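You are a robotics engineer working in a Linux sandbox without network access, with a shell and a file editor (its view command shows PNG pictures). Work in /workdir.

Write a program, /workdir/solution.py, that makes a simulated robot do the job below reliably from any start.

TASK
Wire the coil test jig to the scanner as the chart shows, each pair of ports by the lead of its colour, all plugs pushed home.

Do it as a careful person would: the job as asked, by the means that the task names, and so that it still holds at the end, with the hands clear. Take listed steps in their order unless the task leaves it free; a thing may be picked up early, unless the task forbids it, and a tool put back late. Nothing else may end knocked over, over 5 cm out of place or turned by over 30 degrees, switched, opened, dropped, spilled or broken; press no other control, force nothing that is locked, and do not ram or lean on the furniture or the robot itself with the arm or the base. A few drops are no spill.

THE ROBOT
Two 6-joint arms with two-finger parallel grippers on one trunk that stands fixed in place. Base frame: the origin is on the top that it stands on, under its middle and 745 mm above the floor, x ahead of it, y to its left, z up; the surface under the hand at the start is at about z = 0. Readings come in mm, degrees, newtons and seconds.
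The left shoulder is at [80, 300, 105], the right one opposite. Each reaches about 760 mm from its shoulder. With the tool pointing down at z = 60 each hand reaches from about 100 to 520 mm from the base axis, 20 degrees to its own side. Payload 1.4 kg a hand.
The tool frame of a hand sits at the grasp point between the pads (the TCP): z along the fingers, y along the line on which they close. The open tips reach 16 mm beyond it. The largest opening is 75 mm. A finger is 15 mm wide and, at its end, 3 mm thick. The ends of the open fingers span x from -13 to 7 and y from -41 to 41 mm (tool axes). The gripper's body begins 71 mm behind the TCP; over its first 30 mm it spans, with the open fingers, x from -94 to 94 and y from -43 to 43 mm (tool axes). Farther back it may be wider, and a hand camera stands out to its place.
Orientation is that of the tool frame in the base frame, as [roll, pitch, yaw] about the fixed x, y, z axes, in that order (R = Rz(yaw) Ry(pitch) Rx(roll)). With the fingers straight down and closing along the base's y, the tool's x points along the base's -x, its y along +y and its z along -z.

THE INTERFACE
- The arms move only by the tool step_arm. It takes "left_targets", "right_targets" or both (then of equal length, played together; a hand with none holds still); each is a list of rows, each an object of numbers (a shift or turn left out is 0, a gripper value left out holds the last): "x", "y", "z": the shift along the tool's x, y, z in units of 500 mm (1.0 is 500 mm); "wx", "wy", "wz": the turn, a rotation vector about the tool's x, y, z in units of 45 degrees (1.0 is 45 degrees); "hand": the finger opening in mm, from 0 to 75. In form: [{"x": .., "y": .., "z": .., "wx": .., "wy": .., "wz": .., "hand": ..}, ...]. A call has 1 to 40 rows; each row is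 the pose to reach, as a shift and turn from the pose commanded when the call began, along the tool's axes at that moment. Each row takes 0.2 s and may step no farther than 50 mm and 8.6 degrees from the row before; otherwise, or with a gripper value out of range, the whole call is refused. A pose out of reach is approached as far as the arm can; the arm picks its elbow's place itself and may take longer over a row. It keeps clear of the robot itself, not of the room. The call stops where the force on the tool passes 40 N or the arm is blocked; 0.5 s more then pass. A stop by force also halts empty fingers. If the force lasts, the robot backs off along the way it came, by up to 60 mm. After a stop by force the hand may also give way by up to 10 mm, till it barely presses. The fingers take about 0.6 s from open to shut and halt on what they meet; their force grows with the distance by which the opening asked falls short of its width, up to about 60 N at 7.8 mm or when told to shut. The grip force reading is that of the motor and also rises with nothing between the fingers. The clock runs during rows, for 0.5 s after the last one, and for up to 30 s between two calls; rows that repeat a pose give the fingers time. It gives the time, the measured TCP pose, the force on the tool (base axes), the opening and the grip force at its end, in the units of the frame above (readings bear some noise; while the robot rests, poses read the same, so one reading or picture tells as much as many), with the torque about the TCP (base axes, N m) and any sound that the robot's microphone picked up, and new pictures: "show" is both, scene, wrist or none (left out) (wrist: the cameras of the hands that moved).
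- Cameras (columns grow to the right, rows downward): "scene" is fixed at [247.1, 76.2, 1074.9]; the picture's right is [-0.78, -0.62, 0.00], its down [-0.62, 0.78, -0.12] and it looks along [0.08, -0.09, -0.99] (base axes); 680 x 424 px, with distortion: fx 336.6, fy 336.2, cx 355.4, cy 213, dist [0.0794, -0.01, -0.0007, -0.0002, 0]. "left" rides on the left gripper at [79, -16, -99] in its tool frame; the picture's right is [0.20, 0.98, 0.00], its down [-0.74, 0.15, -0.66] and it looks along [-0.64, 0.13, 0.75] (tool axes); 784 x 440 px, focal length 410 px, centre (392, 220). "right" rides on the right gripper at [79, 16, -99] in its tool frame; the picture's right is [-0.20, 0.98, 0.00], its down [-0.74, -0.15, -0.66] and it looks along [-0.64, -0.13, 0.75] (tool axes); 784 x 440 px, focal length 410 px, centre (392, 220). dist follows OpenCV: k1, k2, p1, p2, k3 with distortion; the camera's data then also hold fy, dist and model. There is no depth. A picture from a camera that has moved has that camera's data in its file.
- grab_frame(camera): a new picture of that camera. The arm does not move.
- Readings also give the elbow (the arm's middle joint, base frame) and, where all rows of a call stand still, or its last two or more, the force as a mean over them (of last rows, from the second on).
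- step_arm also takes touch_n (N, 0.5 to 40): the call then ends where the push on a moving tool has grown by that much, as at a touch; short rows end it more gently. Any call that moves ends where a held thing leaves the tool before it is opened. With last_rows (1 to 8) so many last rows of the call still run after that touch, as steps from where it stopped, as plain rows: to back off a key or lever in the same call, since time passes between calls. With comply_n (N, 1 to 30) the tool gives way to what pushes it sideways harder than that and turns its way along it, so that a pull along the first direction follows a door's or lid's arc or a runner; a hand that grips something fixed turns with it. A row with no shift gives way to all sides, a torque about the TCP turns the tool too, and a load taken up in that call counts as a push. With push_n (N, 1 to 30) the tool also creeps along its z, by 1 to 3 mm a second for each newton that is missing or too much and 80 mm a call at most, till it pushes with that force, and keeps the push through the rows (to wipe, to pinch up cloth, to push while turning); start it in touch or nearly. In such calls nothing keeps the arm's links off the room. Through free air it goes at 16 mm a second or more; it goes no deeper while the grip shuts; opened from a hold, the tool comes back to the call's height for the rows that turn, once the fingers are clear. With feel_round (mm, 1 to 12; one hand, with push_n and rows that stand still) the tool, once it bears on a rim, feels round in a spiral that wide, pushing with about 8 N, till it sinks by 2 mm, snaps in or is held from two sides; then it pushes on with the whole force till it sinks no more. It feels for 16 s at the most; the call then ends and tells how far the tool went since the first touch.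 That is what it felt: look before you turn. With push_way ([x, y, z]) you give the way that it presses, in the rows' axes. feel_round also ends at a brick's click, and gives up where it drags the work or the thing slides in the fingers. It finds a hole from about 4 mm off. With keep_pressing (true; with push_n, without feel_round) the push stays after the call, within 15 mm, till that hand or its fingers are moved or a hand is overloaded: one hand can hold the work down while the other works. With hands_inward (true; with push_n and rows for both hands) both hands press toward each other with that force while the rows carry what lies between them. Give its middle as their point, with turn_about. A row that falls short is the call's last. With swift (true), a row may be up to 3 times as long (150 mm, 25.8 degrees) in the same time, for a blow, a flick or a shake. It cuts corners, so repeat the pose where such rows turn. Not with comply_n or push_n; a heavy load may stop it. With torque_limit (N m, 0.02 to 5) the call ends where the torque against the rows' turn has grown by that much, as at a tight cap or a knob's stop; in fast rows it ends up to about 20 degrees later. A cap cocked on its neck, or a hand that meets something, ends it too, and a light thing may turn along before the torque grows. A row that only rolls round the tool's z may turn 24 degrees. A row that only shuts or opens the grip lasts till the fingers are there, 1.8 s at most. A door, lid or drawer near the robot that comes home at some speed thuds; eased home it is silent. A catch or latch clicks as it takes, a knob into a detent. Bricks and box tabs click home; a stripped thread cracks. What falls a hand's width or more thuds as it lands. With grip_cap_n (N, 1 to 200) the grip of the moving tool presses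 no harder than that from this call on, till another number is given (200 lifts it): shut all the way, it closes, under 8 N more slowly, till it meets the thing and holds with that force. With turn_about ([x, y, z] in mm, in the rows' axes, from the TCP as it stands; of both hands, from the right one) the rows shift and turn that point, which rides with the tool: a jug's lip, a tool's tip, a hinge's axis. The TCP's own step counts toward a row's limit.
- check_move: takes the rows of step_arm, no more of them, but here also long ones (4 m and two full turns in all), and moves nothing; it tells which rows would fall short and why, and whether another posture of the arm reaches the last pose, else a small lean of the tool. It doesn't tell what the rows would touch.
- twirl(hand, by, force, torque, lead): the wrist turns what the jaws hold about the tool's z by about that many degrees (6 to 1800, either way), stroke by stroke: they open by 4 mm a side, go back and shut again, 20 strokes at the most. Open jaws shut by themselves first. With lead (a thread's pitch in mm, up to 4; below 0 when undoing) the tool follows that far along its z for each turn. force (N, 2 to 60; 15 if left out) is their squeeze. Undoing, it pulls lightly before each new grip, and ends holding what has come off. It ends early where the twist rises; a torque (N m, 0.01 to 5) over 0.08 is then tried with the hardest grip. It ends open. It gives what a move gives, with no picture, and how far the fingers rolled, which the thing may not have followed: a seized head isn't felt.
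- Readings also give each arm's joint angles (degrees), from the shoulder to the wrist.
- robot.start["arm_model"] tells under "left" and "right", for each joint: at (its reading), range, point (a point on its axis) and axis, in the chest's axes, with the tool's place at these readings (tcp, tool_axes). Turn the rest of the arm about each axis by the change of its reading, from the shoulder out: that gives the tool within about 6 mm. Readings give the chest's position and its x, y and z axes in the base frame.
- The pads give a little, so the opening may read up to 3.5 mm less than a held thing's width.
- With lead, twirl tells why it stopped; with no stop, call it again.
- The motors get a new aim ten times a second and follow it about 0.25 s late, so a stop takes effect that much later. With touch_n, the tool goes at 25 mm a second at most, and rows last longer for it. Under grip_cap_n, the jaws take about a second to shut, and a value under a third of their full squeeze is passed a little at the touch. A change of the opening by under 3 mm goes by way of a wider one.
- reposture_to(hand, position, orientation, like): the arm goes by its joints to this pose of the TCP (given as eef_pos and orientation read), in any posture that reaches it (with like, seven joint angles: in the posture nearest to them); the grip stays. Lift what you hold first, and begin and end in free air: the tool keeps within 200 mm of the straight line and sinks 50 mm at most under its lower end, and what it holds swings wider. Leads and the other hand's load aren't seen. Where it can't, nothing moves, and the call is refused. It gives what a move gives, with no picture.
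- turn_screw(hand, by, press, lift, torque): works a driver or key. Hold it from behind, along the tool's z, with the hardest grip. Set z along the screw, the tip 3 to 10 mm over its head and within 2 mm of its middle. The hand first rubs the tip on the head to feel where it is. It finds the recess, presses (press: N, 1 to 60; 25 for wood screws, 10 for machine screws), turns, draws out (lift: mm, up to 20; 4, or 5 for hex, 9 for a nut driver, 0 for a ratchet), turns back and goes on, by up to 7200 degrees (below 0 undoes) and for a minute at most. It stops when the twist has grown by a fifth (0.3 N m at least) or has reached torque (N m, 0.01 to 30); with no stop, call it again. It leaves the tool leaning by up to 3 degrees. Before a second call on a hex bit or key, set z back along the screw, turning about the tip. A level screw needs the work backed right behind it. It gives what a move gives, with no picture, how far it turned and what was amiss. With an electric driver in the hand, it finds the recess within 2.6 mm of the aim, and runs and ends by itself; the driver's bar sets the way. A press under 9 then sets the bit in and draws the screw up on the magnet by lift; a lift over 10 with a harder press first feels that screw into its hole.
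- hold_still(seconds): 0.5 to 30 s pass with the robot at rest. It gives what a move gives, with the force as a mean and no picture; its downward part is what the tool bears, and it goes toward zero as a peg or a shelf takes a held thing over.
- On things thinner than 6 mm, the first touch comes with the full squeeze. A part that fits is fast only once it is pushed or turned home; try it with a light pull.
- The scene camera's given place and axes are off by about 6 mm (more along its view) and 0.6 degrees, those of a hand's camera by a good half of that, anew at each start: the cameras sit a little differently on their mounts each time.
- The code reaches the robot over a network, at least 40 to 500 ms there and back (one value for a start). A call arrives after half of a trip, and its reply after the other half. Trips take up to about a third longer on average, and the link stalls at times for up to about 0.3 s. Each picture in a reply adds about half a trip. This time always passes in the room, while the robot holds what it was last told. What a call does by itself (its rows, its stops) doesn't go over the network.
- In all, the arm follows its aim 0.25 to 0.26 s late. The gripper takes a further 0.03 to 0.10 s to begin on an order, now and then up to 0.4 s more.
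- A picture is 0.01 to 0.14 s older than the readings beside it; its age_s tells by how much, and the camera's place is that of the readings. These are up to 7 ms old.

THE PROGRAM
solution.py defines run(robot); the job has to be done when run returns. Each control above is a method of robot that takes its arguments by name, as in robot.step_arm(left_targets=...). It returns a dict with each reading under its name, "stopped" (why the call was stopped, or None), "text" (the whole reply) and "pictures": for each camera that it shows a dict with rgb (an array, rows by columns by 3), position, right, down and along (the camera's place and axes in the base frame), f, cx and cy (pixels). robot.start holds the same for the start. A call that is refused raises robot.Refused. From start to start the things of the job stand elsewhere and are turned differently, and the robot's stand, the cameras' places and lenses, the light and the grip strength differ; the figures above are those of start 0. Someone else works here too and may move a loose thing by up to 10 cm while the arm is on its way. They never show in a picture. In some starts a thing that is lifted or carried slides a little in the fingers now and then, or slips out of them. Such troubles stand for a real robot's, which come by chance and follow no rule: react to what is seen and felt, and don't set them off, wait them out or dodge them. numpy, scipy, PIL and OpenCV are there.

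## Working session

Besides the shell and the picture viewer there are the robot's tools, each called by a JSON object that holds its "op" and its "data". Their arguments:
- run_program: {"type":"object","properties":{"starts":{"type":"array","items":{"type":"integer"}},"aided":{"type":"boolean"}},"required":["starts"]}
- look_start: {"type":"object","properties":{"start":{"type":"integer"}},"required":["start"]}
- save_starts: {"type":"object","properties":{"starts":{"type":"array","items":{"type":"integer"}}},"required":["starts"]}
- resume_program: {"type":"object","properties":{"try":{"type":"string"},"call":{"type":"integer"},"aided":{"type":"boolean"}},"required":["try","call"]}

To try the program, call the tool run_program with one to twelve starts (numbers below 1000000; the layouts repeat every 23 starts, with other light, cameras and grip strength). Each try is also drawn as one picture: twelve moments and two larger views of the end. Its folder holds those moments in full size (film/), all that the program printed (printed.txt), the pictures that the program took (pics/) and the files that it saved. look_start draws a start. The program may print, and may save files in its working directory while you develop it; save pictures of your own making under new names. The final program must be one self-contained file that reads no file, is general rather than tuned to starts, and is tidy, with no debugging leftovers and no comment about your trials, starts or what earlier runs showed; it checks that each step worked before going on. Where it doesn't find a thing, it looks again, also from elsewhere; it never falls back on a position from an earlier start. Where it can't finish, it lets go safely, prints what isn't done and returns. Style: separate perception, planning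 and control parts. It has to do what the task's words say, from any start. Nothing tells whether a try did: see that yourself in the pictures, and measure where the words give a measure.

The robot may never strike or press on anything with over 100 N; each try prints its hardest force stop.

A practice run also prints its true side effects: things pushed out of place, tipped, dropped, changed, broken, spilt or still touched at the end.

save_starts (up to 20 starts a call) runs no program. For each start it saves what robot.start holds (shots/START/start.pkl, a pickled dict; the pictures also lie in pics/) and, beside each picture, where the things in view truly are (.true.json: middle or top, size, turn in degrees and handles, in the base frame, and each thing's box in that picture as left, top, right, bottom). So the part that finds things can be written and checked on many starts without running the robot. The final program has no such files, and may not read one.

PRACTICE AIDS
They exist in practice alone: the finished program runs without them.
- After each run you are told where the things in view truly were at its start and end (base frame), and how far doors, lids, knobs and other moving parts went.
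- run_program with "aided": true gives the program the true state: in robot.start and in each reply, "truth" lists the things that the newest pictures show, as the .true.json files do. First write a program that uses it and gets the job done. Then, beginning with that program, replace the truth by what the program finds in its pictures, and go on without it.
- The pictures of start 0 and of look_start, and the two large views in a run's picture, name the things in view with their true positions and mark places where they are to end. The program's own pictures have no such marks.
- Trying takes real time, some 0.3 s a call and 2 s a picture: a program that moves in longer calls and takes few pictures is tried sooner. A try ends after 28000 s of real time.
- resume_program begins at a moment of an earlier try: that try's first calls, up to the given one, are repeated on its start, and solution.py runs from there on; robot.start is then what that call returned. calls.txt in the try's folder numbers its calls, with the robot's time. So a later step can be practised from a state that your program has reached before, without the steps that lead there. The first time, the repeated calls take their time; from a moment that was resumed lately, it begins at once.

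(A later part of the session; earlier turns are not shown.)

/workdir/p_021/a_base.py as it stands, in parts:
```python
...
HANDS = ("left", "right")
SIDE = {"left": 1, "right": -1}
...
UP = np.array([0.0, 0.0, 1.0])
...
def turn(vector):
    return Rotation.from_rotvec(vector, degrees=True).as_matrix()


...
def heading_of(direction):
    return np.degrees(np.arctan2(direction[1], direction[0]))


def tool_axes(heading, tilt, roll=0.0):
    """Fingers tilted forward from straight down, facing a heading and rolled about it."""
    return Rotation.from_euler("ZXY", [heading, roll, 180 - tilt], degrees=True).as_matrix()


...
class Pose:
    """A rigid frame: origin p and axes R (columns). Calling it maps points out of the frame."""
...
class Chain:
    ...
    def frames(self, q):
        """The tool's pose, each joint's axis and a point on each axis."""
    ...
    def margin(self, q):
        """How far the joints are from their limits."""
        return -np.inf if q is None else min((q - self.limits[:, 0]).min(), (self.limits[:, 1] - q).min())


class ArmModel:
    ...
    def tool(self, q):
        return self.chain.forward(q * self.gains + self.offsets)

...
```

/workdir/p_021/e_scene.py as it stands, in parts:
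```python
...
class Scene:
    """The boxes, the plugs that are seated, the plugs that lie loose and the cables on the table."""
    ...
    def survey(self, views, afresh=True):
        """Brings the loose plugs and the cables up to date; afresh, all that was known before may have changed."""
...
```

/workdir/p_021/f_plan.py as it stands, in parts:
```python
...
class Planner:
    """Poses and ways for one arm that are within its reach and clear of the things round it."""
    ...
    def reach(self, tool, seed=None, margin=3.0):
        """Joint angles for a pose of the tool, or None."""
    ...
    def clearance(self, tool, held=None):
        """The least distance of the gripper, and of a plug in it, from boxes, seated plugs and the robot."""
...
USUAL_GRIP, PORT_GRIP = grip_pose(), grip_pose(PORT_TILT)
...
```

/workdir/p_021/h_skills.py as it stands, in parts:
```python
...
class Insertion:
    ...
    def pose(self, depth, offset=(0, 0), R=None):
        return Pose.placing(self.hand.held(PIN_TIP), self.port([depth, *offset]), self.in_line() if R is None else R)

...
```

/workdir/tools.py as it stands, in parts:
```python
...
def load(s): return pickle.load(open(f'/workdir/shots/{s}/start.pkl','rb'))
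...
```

```bash
cd /workdir; cat p/i_job.py; cat build.py ed.py ev.sh evo.py pv.py replay.py; ls runs | tail -20
```

```text
from h_skills import *


# ---------------------------------------------------------------------------------------------
# The job
# ---------------------------------------------------------------------------------------------

Look = collections.namedtuple("Look", "x y z heading tilt roll opening", defaults=(0, 0))
"""A pose of the left hand; the right hand takes its mirror image."""

REST = Look(280, 300, 155, -90, 5, opening=75)
CALIBRATION_LOOKS = [REST, Look(230, 200, 150, -60, 0, opening=75), Look(250, 200, 150, 0, 0), Look(290, 160, 190, 0, 35),
                     Look(280, 170, 170, -12, 24), Look(300, 300, 190, -35, 35), Look(320, 140, 160, 20, 35), Look(320, 190, 170, 0, 35, -25)]
MORE_PANEL_LOOKS = [Look(290, 160, 190, -15, 35), Look(260, 150, 170, 10, 24), Look(270, 220, 180, -28, 28), Look(270, 260, 180, 10, 28),
                    Look(240, 140, 170, -20, 22)]
CHART_LOOKS = [Look(330, 170, 280, -15, 60), Look(320, 170, 255, 0, 52), Look(290, 160, 200, -20, 36), Look(330, 170, 240, 18, 48),
               Look(300, 200, 230, -38, 45)]
SURVEY_LOOKS = [Look(280, 235, 158, -90, 0), REST]
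OUTER_LOOKS = [Look(260, 310, 155, 70, -5, opening=75), Look(260, 310, 155, 70, -5)]
TABLE_LOOKS = [Look(310, 380, 150, -65, 0), OUTER_LOOKS[0], Look(330, 160, 140, -90, 0, opening=75), Look(200, 160, 140, -90, 0, opening=75),
               Look(250, 200, 150, 0, 0), Look(200, 130, 150, -20, 0, opening=75), Look(300, 300, 150, 20, 0, opening=75)]


class Job:
    def __init__(self, robot):
        self.scene = Scene()
        self.arms = [Arm(robot, hand) for hand in HANDS]
        left, right = [Hand(arm, self.scene) for arm in self.arms]
        left.partner, right.partner = right, left
        self.hands = {"left": left, "right": right}
        self.planners = {name: hand.planner for name, hand in self.hands.items()}
        self.strategy = Strategy(self.planners, self.scene)

    def say(self, *a): max(self.hands.values(), key=lambda w: w.arm.clock).say(*a) #dev

    def aims_for(self, look, planner):
        arm, side = planner.arm, SIDE[planner.arm.hand]
        goal = planner.lowered(Pose((look.x, side * look.y, look.z), tool_axes(side * look.heading, look.tilt, side * look.roll)))
        if np.linalg.norm(arm.tool.p - goal.p) > 12 or np.linalg.norm(turn_vector(goal.R.T @ arm.tool.R)) > 6:
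            with contextlib.suppress(Trouble):
                return arm.aims_for(planner.route(goal))
            self.say("!! no way to look", arm.hand, look) #dev
        return [arm.q + arm.lead(np.zeros(6))] * 3

    def look(self, look):
        """Brings both hands to a look and gives their views."""
        for _ in range(3):
            with contextlib.suppress(FellShort):
                play({planner.arm: self.aims_for(look, planner) for planner in self.planners.values()}, look.opening, look=True)
                break
        return [arm.view() for arm in self.arms]

    def looks(self, looks):
        return [view for look in looks for view in self.look(look)]

    def find_boxes(self):
        """Finds both boxes and calibrates the arms on them; gives the views that were taken."""
        views = self.looks(CALIBRATION_LOOKS)
        for look in MORE_PANEL_LOOKS + [None]:
            discover_panels(self.scene.panels, views[4:])
            if len(self.scene.panels) == 2 and calibrate(self.scene.panels, views):
                self.say("panels", [(n, p.pose.p.round(0), round(p.pose.heading, 1)) for n, p in self.scene.panels.items()], len(views)) #dev
                return views
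            views += self.look(look) if look else []
        raise Trouble("the jig and the scanner were not both found")

    def read_chart(self, views):
        chart = Chart(self.scene.panels)
        for look in CHART_LOOKS + [None]:
            for view in views:
                chart.read(view)
            if chart.wiring():
                self.say("chart", all((w["jig"], w["scanner"]) == FIXED[c] for c, w in chart.wiring().items())) #dev
                return chart.wiring()
            views = self.look(look) if look else []
        raise Trouble("the chart could not be read")

    def prepare(self):
        for arm in self.arms:
            arm.take_up()
        self.scene.wiring = self.read_chart(self.find_boxes()[6:])
        self.scene.survey(self.looks(OUTER_LOOKS))

    def next_plug(self):
        """Looks over the table, from further places while plugs are missing, for a plug that something can be done with."""
        self.scene.survey(self.looks(SURVEY_LOOKS))
        for count, look in enumerate(TABLE_LOOKS + [None]):
            self.say("loose", ' '.join(c[:3] + ''.join('(%d,%d,%d;%.2f)' % (*p.p[:2], p.heading, s) for p, s in f) for c, f in self.scene.loose.items() if f), "missing", self.scene.missing()) #dev
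            if not look or not any(count < 1 or len(self.scene.open_ends(colour)) == 1 for colour in self.scene.missing()):
                for colour, plug in self.strategy.ranked_plugs():
                    step = self.strategy.plan(colour, plug)
                    if step:
                        self.say("over", {c[:3]: [x[:3] for x in o] for c, o in self.strategy.over.items() if o}) #dev
                        return step.hand, colour, plug
                    self.say("no plan", colour, plug.p) #dev
            if look:
                self.scene.survey(self.look(look), afresh=False)
        return None

    def deal_with(self, name, colour, plug):
        """Has a hand look closely at a plug, then plugs it in or brings it to a better place."""
        step = Step(name, colour, plug)
        try:
            for looked in (False, True):
                plug = self.hands[name].inspect(colour, plug)
                step = self.strategy.plan(colour, plug) or step
                if step.hand == name or looked:
                    break
                self.hands[name].make_way(plug)
                name = step.hand
            self.say("step", step.hand, colour, plug.p, plug.heading, step.box, step.stage and (step.stage.p[:2], round(step.stage.heading)), None if step.pull is None else ("PULL", step.taken.p[:2].round(), step.pull[:2].round()), "crowd", crowding(self.scene, colour, plug), step.grip and step.grip.p) #dev
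            self.carry_out(step)
        except NotThere:
            self.say("TROUBLE not there", colour, plug.p) #dev
            self.scene.phantoms.append((colour, plug.p))
        except Trouble as trouble:
            self.say("TROUBLE", trouble) #dev
            self.strategy.failed.append((step, plug.p))
            self.hands[step.hand].put_back()

    def carry_out(self, step):
        hand = self.hands[step.hand]
        if step.grip is None:
            raise Trouble("the plug cannot be gripped where it lies")
        self.strategy.steps.append(step)
        if step.pull is not None:
            return hand.pull(step)
        hand.pick(step)
        if step.stage:
            return hand.lay(step.stage @ hand.held.inv())
        Insertion(hand, step.box).run()
        self.say("SEATED", step.colour, step.box) #dev
        self.scene.seated.add((step.colour, step.box))

    def wire(self):
        for _ in range(70):
            if len(self.scene.seated) == 2 * len(self.scene.wiring):
                break
            if max(a.clock for a in self.arms) > LIMIT: break #dev
            try:
                found = self.next_plug()
                if found:
                    self.deal_with(*found)
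                elif self.scene.phantoms:
                    self.scene.phantoms.clear()
                else:
                    break
            except Trouble as trouble:
                self.say("TROUBLE outer", trouble) #dev

    def review(self, box):
        """The leads whose plugs are seen home in a box."""
        panel, found = self.scene.panels[box], set()
        hand = self.hands["left" if panel.pose.p[1] > np.mean([each.pose.p[1] for each in self.scene.panels.values()]) else "right"]
        for back, aside, height, tilt in ((120, 51, 95, 5), (120, -51, 95, 5), (130, 0, 110, 10), (120, 85, 95, 5), (120, -85, 95, 5)):
            if all(colour in found for colour, end in self.scene.seated if end == box):
                break
            with contextlib.suppress(Trouble):
                hand.go(hand.planner.lowered(panel.pose @ Pose((-back, aside, height), tool_axes(0, tilt))), 0, look=True)
                view = hand.arm.view()
                if panel.locate(view, widely=True):
                    found |= self.scene.seen_home(view, box)
                self.say("review", box, found) #dev
        return found


def run(robot):
    import sys; sys.path.insert(0, '/workdir/src'); from rec import Rec; robot = Rec(robot); out, sys.stdout = sys.stdout, open('dev.txt', 'w', buffering=1) #dev
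    job = Job(robot)
    try:
        job.prepare()
        job.wire()
        seen = {box: job.review(box) for box in BOX_HEIGHT}
        job.look(REST)
    except Trouble as trouble:
        print("Stopped:", trouble)
    sys.stdout = out; print('troubles', len(job.strategy.failed)) #dev
    print("seated", len(job.scene.seated), "seen", sum(map(len, seen.values())), "at", max(a.clock for a in job.arms))
LIMIT = 400 #dev
import sys,glob,re
dev='dev' in sys.argv
out=[]
for f in sorted(glob.glob('/workdir/p/?_*.py')):
    for l in open(f):
        if re.match(r'from [a-z]_\w+ import \*',l): continue
        if l.rstrip().endswith('#dev') and not dev: continue
        out.append(l)
s=''.join(out)
s=re.sub(r'\n{4,}','\n\n\n',s); s=re.sub(r'\n\n\n+(    )',r'\n\n\1',s)
for a in sys.argv[1:]:
    if '=' in a: s+=a+'\n'
open('/workdir/solution.py','w').write(s); compile(s,'solution.py','exec'); print(len(s.splitlines()),'lines')
def edit(f,*pairs):
    s=open('/workdir/p/'+f).read()
    for a,b in pairs:
        if isinstance(a,tuple):
            i=s.index(a[0]); j=s.index(a[1],i) if a[1] else len(s); s=s[:i]+b+s[j:]
        else:
            assert s.count(a)==1,(a,s.count(a)); s=s.replace(a,b)
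    open('/workdir/p/'+f,'w').write(s)
#!/bin/bash
# events of a run
for r in "$@"; do echo "== $r"; grep -E "${P:-step|SEATED|TROUBLE|MISSED|!!|no plan|Stopped|NOT|lag|in port|draw back|UNSEAT|Trace|Error|cable off|pulled}" runs/$r/dev.txt | sed -E 's/np.float64//g; s/array//g; s/ +/ /g; s/None //g; s/\[ /[/g; s/ \]/]/g; s/; the commanded pose.*//' | sed -E "s#(crowd [0-9]\.[0-9][0-9]?).*#\1#; s#step (left|right) ##" | uniq | cut -c1-${W:-125}; done
"""top-down mosaics at the REST surveys of a run: evo.py RUN first last step"""
from replay import *
import re
def top(vs,k,yc,w=720,h=400):
    out=np.zeros((int(h*k),int(w*k),3),np.float32); W=np.zeros(out.shape[:2],np.float32)+1e-6
    for v in vs:
        a=([490,yc+w/2,3.],[0,-1/k,0],[-1/k,0,0],out.shape[1::-1])
        im=v.sheet(v.rgb,*a).astype(np.float32); m=v.sheet(v.unhidden(),*a)
        r,c=np.mgrid[:out.shape[0],:out.shape[1]]/k
        d=np.hypot(490-r-v.camera.p[0],yc+w/2-c-v.camera.p[1]); ww=m*np.exp(-d/9)*1e18
        out+=im*ww[...,None]; W+=ww
    return (out/W[...,None]).astype(np.uint8)
def surveys(run):
    t=open(f'runs/{run}/dev.txt').read().split('\n'); ids=[]; prev=False
    for l in t:
        m=re.search(r'([\d.]+) #(\d+) \w loose',l)
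        if m and not prev: ids.append((int(m[2]),float(m[1])))
        prev=bool(m)
    return ids
if __name__=='__main__':
    run=sys.argv[1]; S=surveys(run); S=eval('S['+sys.argv[2]+']'); k=float(sys.argv[3]) if len(sys.argv)>3 else .66
    V,M,P,L=calibrated(run,[j for i,_ in S for j in (i-1,i)]); yc=(P['jig'].pose.p[1]+P['scanner'].pose.p[1])/2*.6; ims=[]
    for i,t in S:
        im=gam(top([v for kk,v in V.items() if kk[0] in (i-1,i)],k,yc),.8).copy(); cv2.putText(im,f'#{i} {t:.0f}s',(3,14),0,.5,(255,0,255),1); ims.append(im)
    save('a',grid(ims,int(1930//ims[0].shape[1])))
"""pv.py k n crop RUN:ids ... : pictures of several runs on one sheet"""
from tools import *
k=float(sys.argv[1]); n=int(sys.argv[2]); c=eval(sys.argv[3]); ims=[]
for a in sys.argv[4:]:
    r,ids=a.split(':'); ids=eval('['+ids+']'); L=read(r,ids)
    for i in ids:
        for cam,p in (L[i][2].get('pictures') or {}).items():
            im=p['rgb'][::-1,::-1]
            if c: im=im[c[1]:c[3],c[0]:c[2]]
            im=cv2.resize(gam(np.ascontiguousarray(im),.75),None,fx=k,fy=k,interpolation=cv2.INTER_AREA if k<1 else cv2.INTER_CUBIC); cv2.putText(im,f'{r.split("start")[1]}:{i}{cam[0]}',(5,16),0,.55,(255,0,255),2); ims.append(im)
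save('a',grid(ims,n))
"""calibrated views of a run"""
from t10 import *
from e_scene import *
import os,pickle
def calibrated(run,ids,ncal=11):
    f=f'/workdir/runs/{run}/cal.pkl'
    if not os.path.exists(f):
        V,M,L=views(run,range(1,ncal+1)); vs=[V[k] for k in sorted(V)]; P={}
        discover_panels(P,vs[4:]); calibrate(P,vs)
        for p in P.values(): p.first_sighting=None; p.face.lay=None
        pickle.dump(({h:M[h].errors for h in HANDS},P),open(f,'wb'))
    e,P=pickle.load(open(f,'rb'))
    V,M,L=views(run,ids)
    for h in HANDS: M[h].set_errors(e[h])
    for v in V.values(): v.place()
    return V,M,P,L
017_start0
017_start12
017_start2
017_start21
018_start0
018_start12
018_start2
018_start21
019_start0
019_start12
019_start2
019_start21
020_start12
020_start16
020_start3
020_start8
021_start12
021_start16
021_start3
021_start8
```

```bash
cd /workdir; export OMP_NUM_THREADS=1; cat w14.py; cat src/rec.py; cat t10.py; cat tools.py; ls runs/021_start12; ./ev.sh 021_start12 | head -120
```

```text
from evo import *
ims=[]
for s in map(int,sys.argv[1:]):
    V,M,P=survey(s)
    im=gam(top([v for v in V.values() if v.camera.R[2,2]<-.6],.96,20,1000,440),.8).copy(); cv2.putText(im,f'{s}',(3,14),0,.5,(255,0,255),1); ims.append(im)
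save('a',grid(ims,2))
import pickle, numpy as np
np.set_printoptions(suppress=True,linewidth=200)
class Rec:
    """Development only: records every call and reply."""
    def __init__(s,robot):
        s._r=robot; s.start=robot.start; s.Refused=robot.Refused; s.f=open('log.pkl','wb'); s.n=0; s.put('start',{},robot.start)
    def put(s,name,k,o):
        import cv2
        o=dict(o)
        if o.get('pictures'): o['pictures']={c:{**p,'rgb':cv2.imencode('.png',p['rgb'])[1]} for c,p in o['pictures'].items()}
        pickle.dump((name,k,o),s.f); s.f.flush(); s.n+=1
    def __getattr__(s,name):
        def call(**k):
            o=getattr(s._r,name)(**k); s.put(name,k,o); return o
        return call
def read(run,ids=None):
    import cv2
    f=open(f'/workdir/runs/{run}/log.pkl','rb'); L=[]
    while True:
        try: n,k,o=pickle.load(f)
        except Exception: return L
        if ids is not None and len(L) and len(L) not in ids: o['pictures']=None
        for p in (o.get('pictures') or {}).values(): p['rgb']=cv2.imdecode(p['rgb'],-1)
        L.append((n,k,o))
from dev import *
from c_plugs import *
def draw(im,v,p,fits=None,k=1,o=(0,0),col=(255,0,255)):
    px=(v.pixels(plug_points(p.p,p.R[:,0],v.camera.p,plug_outline())[0])-o+.5)*k-.5
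    for i,q in enumerate(px): cv2.circle(im,tuple(np.round(q*8).astype(int)),8,col if fits is None or fits[i] else (0,255,255),-1,cv2.LINE_AA,3)
def crop(v,p,fits=None,half=(50,45),k=3,txt='',more=()):
    c=np.round(v.pixels(p.p)); im=cv2.resize(cv2.getRectSubPix(gam(v.rgb,.65),(2*half[0]+1,2*half[1]+1),tuple(np.clip(c,0,(783,439)))),None,fx=k,fy=k,interpolation=cv2.INTER_CUBIC)
    for m in more: draw(im,v,m,None,k,np.clip(c,0,(783,439))-half,(255,255,255))
    draw(im,v,p,fits,k,np.clip(c,0,(783,439))-half); im=up(im); cv2.putText(im,txt,(3,14),0,.45,(255,0,0),1); return im
import pickle, json, numpy as np, cv2
def load(s): return pickle.load(open(f'/workdir/shots/{s}/start.pkl','rb'))
def truth(s): return json.load(open(f'/workdir/shots/{s}/pics/000_scene.true.json'))['things']
def save(name,rgb): cv2.imwrite(f'/workdir/v/{name}.png',np.ascontiguousarray(rgb[...,::-1]))
def grid(ims,n):
    h=max(i.shape[0] for i in ims); w=max(i.shape[1] for i in ims)
    rows=(len(ims)+n-1)//n
    out=np.zeros((rows*h,n*w,3),np.uint8)
    for k,i in enumerate(ims):
        out[k//n*h:k//n*h+i.shape[0],k%n*w:k%n*w+i.shape[1]]=i
    return out
def pic(run,n,c):
    im=cv2.imread(f'/workdir/runs/{run}/pics/{n:03d}_{c}.png')[...,::-1]
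    return im if c=='scene' else im[::-1,::-1]
def zoom(im,x0,y0,x1,y1,k): return cv2.resize(np.ascontiguousarray(im[y0:y1,x0:x1]),None,fx=k,fy=k,interpolation=cv2.INTER_CUBIC)
def gam(im,g=0.6): return (255*(im/255.)**g).astype(np.uint8)
import sys; sys.path.insert(0,'/workdir/src')
from rec import read
def sheet(run,ids=None,cams=('left','right'),k=1,crop=None,n=3,name='a'):
    L=read(run,ids); ims=[]
    for i,(nm,kw,o) in enumerate(L):
        if ids is not None and i not in ids: continue
        for c,p in (o.get('pictures') or {}).items():
            if c in cams and (i or ids):
                im=p['rgb'] if c=='scene' else p['rgb'][::-1,::-1]
                if crop: im=im[crop[1]:crop[3],crop[0]:crop[2]]
                im=cv2.resize(np.ascontiguousarray(im),None,fx=k,fy=k,interpolation=cv2.INTER_AREA if k<1 else cv2.INTER_CUBIC); cv2.putText(im,f'{i}{c[0]}',(5,20),0,.7,(255,0,255),2); ims.append(im)
    save(name,grid(ims,n))
calls.txt
dev.txt
film
film.png
log.pkl
pics
printed.txt
solution.py
== 021_start12
 57.7 #15 l green [401.3 238.8 5.5] -87.4 (([300., 80.]), -75) crowd 0.44
 94.5 #32 l green [293.1 98.9 5.6] -82.5 scanner crowd 0.00
 134.8 #58 l SEATED green scanner
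 148.9 #61 l green [396.3 168. 5.5] 23.7 jig crowd 0.04
 159.4 #66 l TROUBLE the plug sits askew in the fingers
 183.4 #74 l green [396.9 167.3 5.4] 23.6 jig crowd 0.01
 193.7 #79 l draw back
 218.8 #97 l SEATED green jig
 233.6 #101 r yellow [365.3 -80.1 5.8] 53.9 scanner crowd 0.02
 269.2 #124 r SEATED yellow scanner
 285.1 #128 l yellow [380.5 -125.3 5.8] 2.1 jig crowd 0.14
 293.5 #132 l draw back
 326.8 #158 l SEATED yellow jig
 337.3 #161 l purple [317.3 250.4 5.7] -89.3 scanner crowd 0.03
 370.6 #180 l MISSED [0. 0.] False
 388.2 #195 l SEATED purple scanner
 402.2 #198 l purple [380.9 243.6 5.7] 48.2 jig crowd 0.02
 442.4 #223 l SEATED purple jig
 456.6 #227 r red [372.5 104.1 5.4] 78.9 scanner crowd 0.54
 485.3 #244 r MISSED [0. 0.] False
 497.8 #256 r MISSED [-1. -0.5] False
 514.4 #270 r SEATED red scanner
 529.4 #274 r red [342.9 110.1 5.5] 87.5 (([300., 180.]), 0) crowd 0.25
 538.1 #278 r draw back
 lag 15 True
 547.7 #283 r TROUBLE something holds the hand back
 570.7 #292 r red [345.1 117.3 5.6] 81.9 (([280., 200.]), 0) crowd 0.01
 578.9 #296 r draw back
 !! [('right hand out of reach, approached as far as the arm can', "row 6 (row 6: the arm would meet the robot's body; short 
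 !! [('right hand out of reach, approached as far as the arm can', "row 4 (row 4: the arm would meet the robot's body; short 
 594.1 #306 r TROUBLE a move fell short
 lag 9 True
 620.9 #317 r red [338.4 121.9 6.] 45.6 ('PULL', ([327., -4.]), ([-13., -149.])) crowd 0.36
 624.4 #318 r cable off by -5.0
 !! stopped in row 4 (right hand): the held thing left the tool
 635.8 #325 r pulled, opening 0.0
 639.1 #327 r TROUBLE a move was stopped: stopped in row 4 (right hand): the held thing left the tool
 665.4 #334 l red [343.1 119.2 6.3] 46.3 ('PULL', ([312., 95.]), ([-146., -34.])) crowd 0.92
 673.0 #335 l cable off by 7.0
 lag 18 True
 684.4 #342 l pulled, opening 2.6
 687.8 #344 l TROUBLE something holds the hand back
 700.8 #347 l red [313.5 99.5 5.6] 38.7 jig crowd 1.79
 737.4 #371 l SEATED red jig
 750.5 #375 l orange [251.8 251.2 5.8] -84.6 scanner crowd 0.03
 780.6 #393 l MISSED [0. 0.] False
 789.2 #401 l MISSED [0. 2.] False
 807.4 #417 l SEATED orange scanner
 819.9 #420 l orange [303.3 252.7 5.8] 16.2 ('PULL', ([266., 242.]), ([-144., -42.])) crowd 3.17
 822.5 #421 l cable off by 0.0
 !! [('left hand out of reach, approached as far as the arm can', "row 2 (row 2: the arm would meet the robot's body; short b
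 835.3 #430 l pulled, opening 1.4
 838.6 #432 l TROUBLE a move fell short
 857.1 #437 r orange [157.7 244.9 6.1] 84.8 (([360., -60.]), -15) crowd 1.79
 909.4 #457 l orange [344.6 10.2 5.8] 51.3 jig crowd 0.19
 936.4 #475 l MISSED [0. 0.] False
 954.5 #491 l SEATED orange jig
 965.0 #494 l blue [242. 162. 5.9] -69.8 ('PULL', ([229., 199.]), ([-30., 85.])) crowd 1.65
 967.6 #495 l cable off by 0.0
 978.5 #501 l pulled, opening 1.2
 990.3 #506 l blue [222.3 244.8 5.7] -70.9 jig crowd 0.04
 1026.5 #529 l SEATED blue jig
 1036.7 #532 l blue [207.4 201.2 5.8] -63.3 (([280., 200.]), -50) crowd 0.00
 1071.2 #548 l blue [275.1 196.6 5.7] -62.7 scanner crowd 0.04
 1090.5 #557 l in port: the scanner is not in sight
 1092.3 #558 l TROUBLE the plug does not go home
 1113.8 #568 l blue [276.5 197.2 5.7] -63.0 scanner crowd 0.03
 1133.0 #577 l in port: the scanner is not in sight
 1134.9 #578 l TROUBLE the plug does not go home
 1156.7 #588 l blue [278.3 197.5 5.7] -64.4 ('PULL', ([262., 233.]), ([-38., 82.])) crowd 0.00
 1159.3 #589 l cable off by 0.0
 1170.2 #595 l pulled, opening 0.9
 1182.1 #600 l blue [224.7 262.5 5.8] -80.4 (([280., 220.]), 30) crowd 0.01
 1235.8 #618 r blue [277.7 217.4 5.6] 26.3 ('PULL', ([217., 213.]), ([-90., -6.])) crowd 0.94
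 1241.5 #619 r cable off by 3.0
 1250.2 #624 r TROUBLE the fingers did not close on the one thing alone
 1264.9 #628 r blue [278.5 200.8 5.4] 11.7 scanner crowd 0.37
 lag 10 False
 lag 12 True
 1291.6 #645 r MISSED [0. 0.] False
 1300.7 #654 r MISSED [-0.5 1.5] False
 1303.8 #656 r line 5 tip [-4. 0.7 -1.1] lean [0.9 1.8 0.4] NOT FOUND
 1305.3 #657 r line 5 tip [-5. -1.4 -1.8] lean [0.5 2.1 0.4] NOT FOUND
 1312.2 #665 r MISSED [-0.5 -2.5] False
 1330.4 #678 r MISSED [-0.5 3.] True
 1345.8 #689 r MISSED [0. 3.] False
 1349.1 #691 r line 5 tip [-7. -2.5 -2.2] lean [-2.2 0.8 -1.8] NOT FOUND
 1356.8 #700 r MISSED [-2. -1.] False
 1358.5 #701 r line 13 tip [-11.7 -0.2 0.1] lean [-1.3 -0.4 -0.5] NOT FOUND
 1367.0 #709 r MISSED [1. 3.5] False
 1368.7 #710 r line 13 tip [-13.3 -5.4 -7.1] lean [-1. 1.5 -0.5] NOT FOUND
 1371.1 #711 r line 5 tip [-6.4 -4. -2.8] lean [-1.2 -0.4 -0.6] NOT FOUND
 1372.8 #712 r line 5 tip [-5.2 -2. -1.7] lean [-0.7 -0.7 -0.5] NOT FOUND
 1385.1 #724 r SEATED blue scanner
```

View /workdir/start0/pics/000_scene.png

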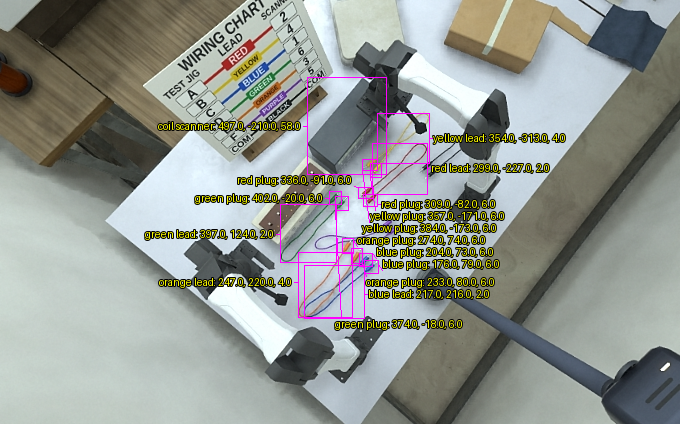

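```bash
cd /workdir; export OMP_NUM_THREADS=1; python w14.py 0 1 3 12 16 19; cp v/a.png v/b.png; python evo.py 021_start12 '0:24:2' .66
```

```text
(no output)
```

View /workdir/v/b.png

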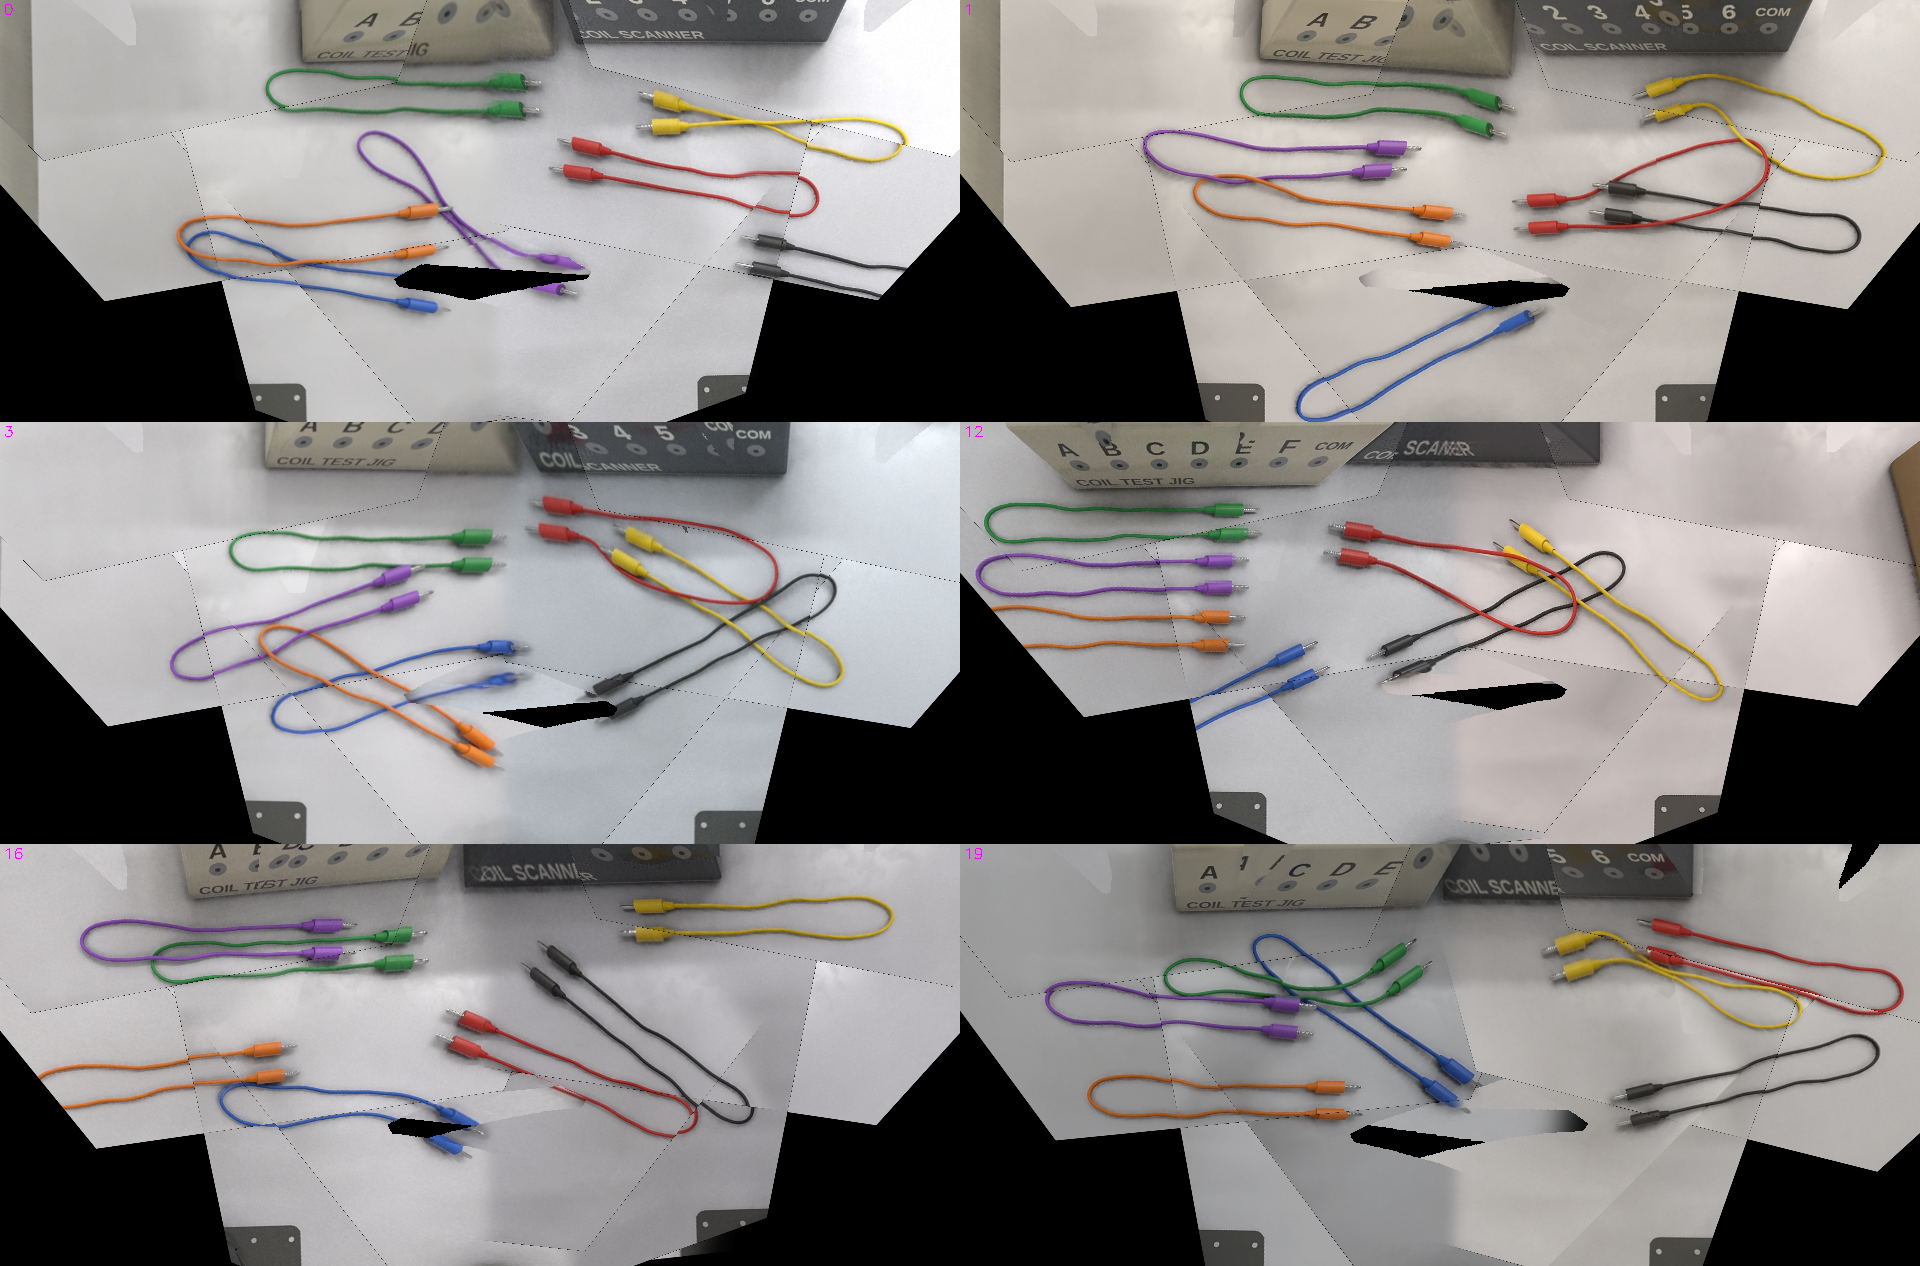

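View /workdir/v/a.png

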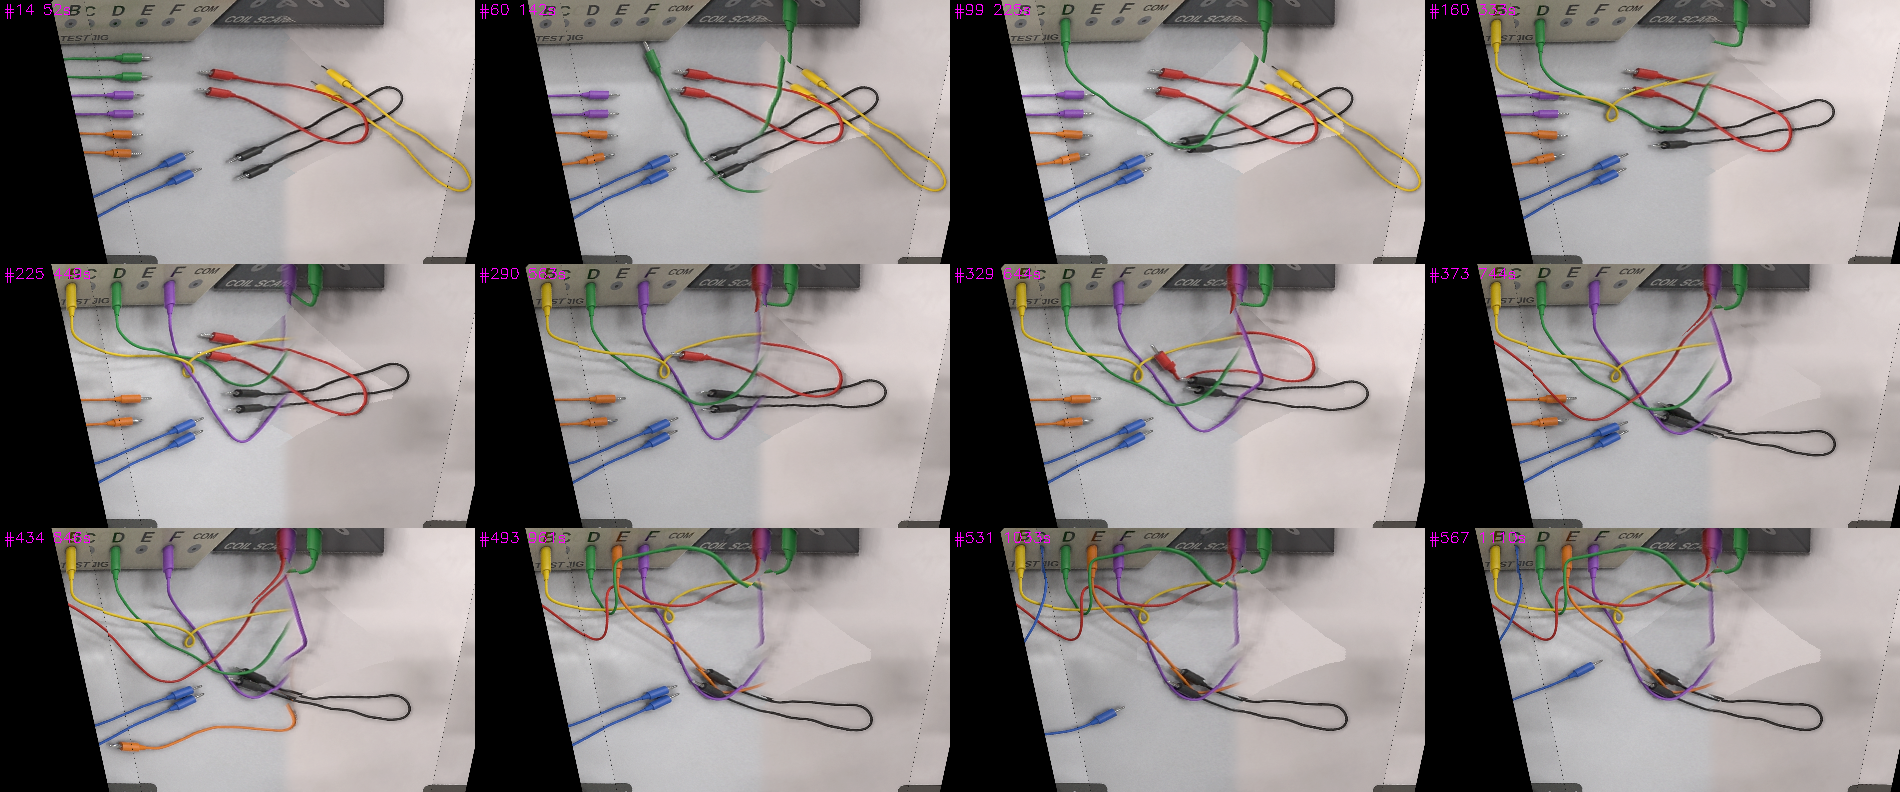

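```bash
cd /workdir; cat w21.py; cat dev.py; python - <<'E'
from tools import *
s=load(0); m=s['arm_model']['left']
for k,v in m.items(): print(k,np.round(np.array(v,float),2).tolist())
E
```

```text
from evo import *
from i_job import *
import types
V,M,P=survey(0); sc=Scene(); sc.panels=P
pl=Planner(types.SimpleNamespace(hand='left',model=M['left']),sc); print(M['left'].chain.limits.T)
for x,y in ((330,200),(330,50),(350,-100),(250,100),(200,200),(380,-200),(200,-50)):
    b=heading_of([x-80,y-300]); o=[]
    for z in (200,300,400,500,560,620,680):
        ok=[]
        for t in range(0,151,10):
            tool=Pose((x,y,z),tool_axes(b,t)); q=None
            for seed in ([-b,0,80,0,90,0],[-b,20,90,40,90,0]):
                q=pl.reach(tool,np.array(seed,float))
                if q is not None: break
            if q is not None: ok.append(t)
        o.append(f'{z}:{ok[0]}-{ok[-1]}' if ok else f'{z}:no')
    print((x,y),round(b),' '.join(o))
import sys; sys.path[:0]=['/workdir/p','/workdir']
from tools import *
from a_base import *
import b_panel
np.set_printoptions(suppress=True,linewidth=220,precision=2)
SURV=[0,1,2,3,5,7,10,12,14,16,19,21]
def rpose(r,h): return Pose(r[h+'_eef_pos'],Rotation.from_euler('xyz',r[h+'_orientation'],degrees=True).as_matrix())
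def views(run,ids=None,models=None):
    L=read(run,ids); st=L[0][2]; V={}
    if 'arm_model' not in st: st['arm_model']=load(int(run.split('start')[1])%23)['arm_model']
    if models is None:
        models={}
        for h in HANDS:
            p=st['pictures'][h]; C=Pose(p['position'],Rotation.from_matrix(np.array([p['right'],p['down'],p['along']]).T).as_matrix())
            models[h]=ArmModel(Chain(st['arm_model'][h],np.array([0,0,105.])),rpose(st,h).inv()@C)
    for i,(n,k,r) in enumerate(L):
        if 'left_eef_pos' in r: last=r
        if ids is not None and i not in ids: continue
        for h,p in (r.get('pictures') or {}).items():
            if h in HANDS:
                m=models[h]; q=m.chain.inverse(rpose(last,h),np.array(last[h+'_joint angles'])[m.chain.used])
                V[i,h]=b_panel.View(p,m,q,last[h+'_grip_width'])
    return V,models,L
def up(im): return np.ascontiguousarray(im[::-1,::-1])
def survey(s,run=None,ids=None):
    import pickle
    e,P=pickle.load(open('/workdir/cal.pkl','rb'))[s]
    V,M,L=views(run or f'015_start{s}',ids)
    for h in HANDS: M[h].set_errors(e[h])
    for v in V.values(): v.place()
    return V,M,P
at [0.65, 24.71, 0.0, 76.39, 79.28, 89.36, 0.87]
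range [[-148.0, 173.0], [-88.0, 118.0], [0.0, 0.0], [2.0, 175.0], [-88.0, 88.0], [2.0, 178.0], [-118.0, 118.0]]
point [[60.0, 300.0, -40.9], [80.0, 299.7, 0.0], [80.0, 299.7, 0.0], [190.3, 298.5, 239.9], [442.3, 295.6, 251.6], [481.3, 295.2, 177.3], [441.6, 295.3, 142.3]]
axis [[0.0, 0.0, -1.0], [0.01, 1.0, 0.0], [0.0, 0.0, 0.0], [0.01, 1.0, 0.0], [0.01, 1.0, 0.0], [1.0, -0.01, -0.01], [0.01, 0.01, 1.0]]
slides [0.0, 0.0, 0.0, 0.0, 0.0, 0.0, 0.0]
tcp [396.7, 293.6, 11.6]
tool_axes [[-1.0, -0.0, 0.01], [-0.0, 1.0, -0.01], [-0.01, -0.01, -1.0]]
```

```bash
cd /workdir; export OMP_NUM_THREADS=1; cat > x1.py <<'E'
from evo import *
from i_job import *
import types
V,M,P=survey(0); sc=Scene(); sc.panels=P
print({n:p.pose.p for n,p in P.items()})
def ik(pl,tool):
    b=heading_of(tool([-45,0,-165])-pl.arm.model.chain.points[0])*SIDE[pl.arm.hand]; best=None
    for seed in ([-b,0,80,0,90,0],[-b,20,90,40,90,0],[-b,20,90,60,50,80],[-b,20,90,60,130,-80],[-b,20,90,60,50,-80],[-b,20,90,60,130,80]):
        q=pl.reach(tool,np.array(seed,float))
        if q is not None: return q
pl={h:Planner(types.SimpleNamespace(hand=h,model=M[h]),sc) for h in HANDS}
def hanging(x,y,z,u): return Pose((x,y,z),turn(UP*u)@turn([0,90,0]))
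for x,y in ((270,-40),(300,0),(240,-20),(300,-80),(330,40)):
  for z in (100,150):
    print((x,y,z))
    for u in (-100,-80,-60,-40,-20,100,120,140,160):
        H=hanging(x,y,z,u); tool=H@PORT_GRIP; q=ik(pl['right'],tool)
        if q is None: continue
        pts=M['right'].chain.frames(q)[2]
        arm=np.vstack([np.linspace(pts[k],pts[k+1],10) for k in (1,2,3,4)])
        print('  u',u,q.round(),'margin %.0f'%M['right'].chain.margin(q),'cable gap %.0f'%np.linalg.norm(arm[:,:2]-[x,y],axis=1).min(),'clear %.0f'%pl['right'].clearance(tool))
for x,y in ((270,-40),(300,0),(240,-20),(300,-80),(330,40)):
    b=heading_of([x-80,y-300]); o=[]
    for z in (560,600,640,680,720):
        ok=[t for t in range(60,151,5) if ik(pl['left'],Pose((x,y,z),tool_axes(b,t))) is not None]
        o.append(f'{z}:{ok[0]}-{ok[-1]}' if ok else f'{z}:no')
    print((x,y),round(b),' '.join(o))
print(PORT_GRIP.p,PORT_GRIP.R, PORT_GRIP(M['right'].mount.p), PORT_GRIP.R@M['right'].mount.R)
E
python x1.py
```

```text
{'jig': array([427.38,  72.66,  42.  ]), 'scanner': array([ 445.23, -206.15,   42.  ])}
(270, -40, 100)
  u -80 [ 22.   1. 130.  37.  44. 107.] margin 11 cable gap 137 clear 111
  u -60 [ 22.  18. 109.  63.  43.  77.] margin 25 cable gap 139 clear 68
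  u 160 [ 77.  20. 107.  65. 138. -77.] margin 23 cable gap 123 clear 39
(270, -40, 150)
  u -80 [ 22.  -3. 122.  50.  44. 107.] margin 11 cable gap 137 clear 117
  u -60 [ 22.  15. 102.  74.  43.  77.] margin 14 cable gap 139 clear 82
  u 160 [ 77.  17.  99.  76. 138. -77.] margin 12 cable gap 123 clear 39
(300, 0, 100)
  u -80 [ 27.   9. 121.  32.  46. 114.] margin 4 cable gap 138 clear 79
  u -60 [26. 26. 99. 61. 43. 83.] margin 27 cable gap 140 clear 43
  u 160 [ 74.  28.  95.  65. 138. -82.] margin 23 cable gap 121 clear 76
(300, 0, 150)
  u -80 [ 27.   5. 114.  44.  46. 114.] margin 4 cable gap 138 clear 87
  u -60 [26. 23. 91. 72. 43. 83.] margin 16 cable gap 140 clear 53
  u 160 [ 74.  26.  88.  76. 138. -82.] margin 12 cable gap 121 clear 76
(240, -20, 100)
  u -60 [ 28.  13. 116.  55.  43.  86.] margin 32 cable gap 140 clear 96
  u -40 [29. 29. 95. 79. 46. 60.] margin 9 cable gap 141 clear 59
(240, -20, 150)
  u -60 [ 28.   9. 108.  66.  43.  86.] margin 22 cable gap 140 clear 112
(300, -80, 100)
  u -80 [ 13.   7. 123.  49.  43.  93.] margin 25 cable gap 136 clear 82
  u -60 [ 14.  24. 102.  73.  45.  65.] margin 15 cable gap 138 clear 43
  u 140 [ 68.  28.  97.  78. 135. -62.] margin 10 cable gap 125 clear 94
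  u 160 [ 70.  12. 118.  55. 138. -87.] margin 31 cable gap 125 clear 73
(300, -80, 150)
  u -80 [ 13.   3. 115.  61.  43.  93.] margin 25 cable gap 136 clear 88
  u -60 [14. 21. 95. 84. 45. 65.] margin 4 cable gap 138 clear 53
  u 160 [ 70.   8. 110.  67. 138. -87.] margin 21 cable gap 125 clear 73
(330, 40, 100)
  u -60 [29. 34. 86. 62. 43. 88.] margin 26 cable gap 141 clear 7
  u 160 [ 71.  37.  81.  67. 138. -86.] margin 21 cable gap 120 clear 88
(330, 40, 150)
  u -60 [29. 32. 77. 73. 43. 88.] margin 15 cable gap 141 clear 32
  u 160 [ 71.  35.  72.  78. 138. -86.] margin 10 cable gap 120 clear 107
(270, -40) -61 560:95-150 600:100-150 640:110-150 680:120-150 720:135-150
(300, 0) -54 560:90-150 600:100-150 640:110-150 680:120-150 720:135-150
(240, -20) -63 560:90-150 600:100-150 640:110-150 680:120-150 720:130-150
(300, -80) -60 560:95-150 600:105-150 640:115-150 680:130-150 720:145-150
(330, 40) -46 560:90-150 600:100-150 640:110-150 680:120-150 720:130-150
[-4.83  0.    9.63] [[-0.74  0.    0.67]
 [ 0.    1.    0.  ]
 [-0.67  0.   -0.74]] [-130.3    14.68   31.09] [[ 0.15  0.11  0.98]
 [ 0.98 -0.15 -0.13]
 [ 0.13  0.98 -0.13]]
```

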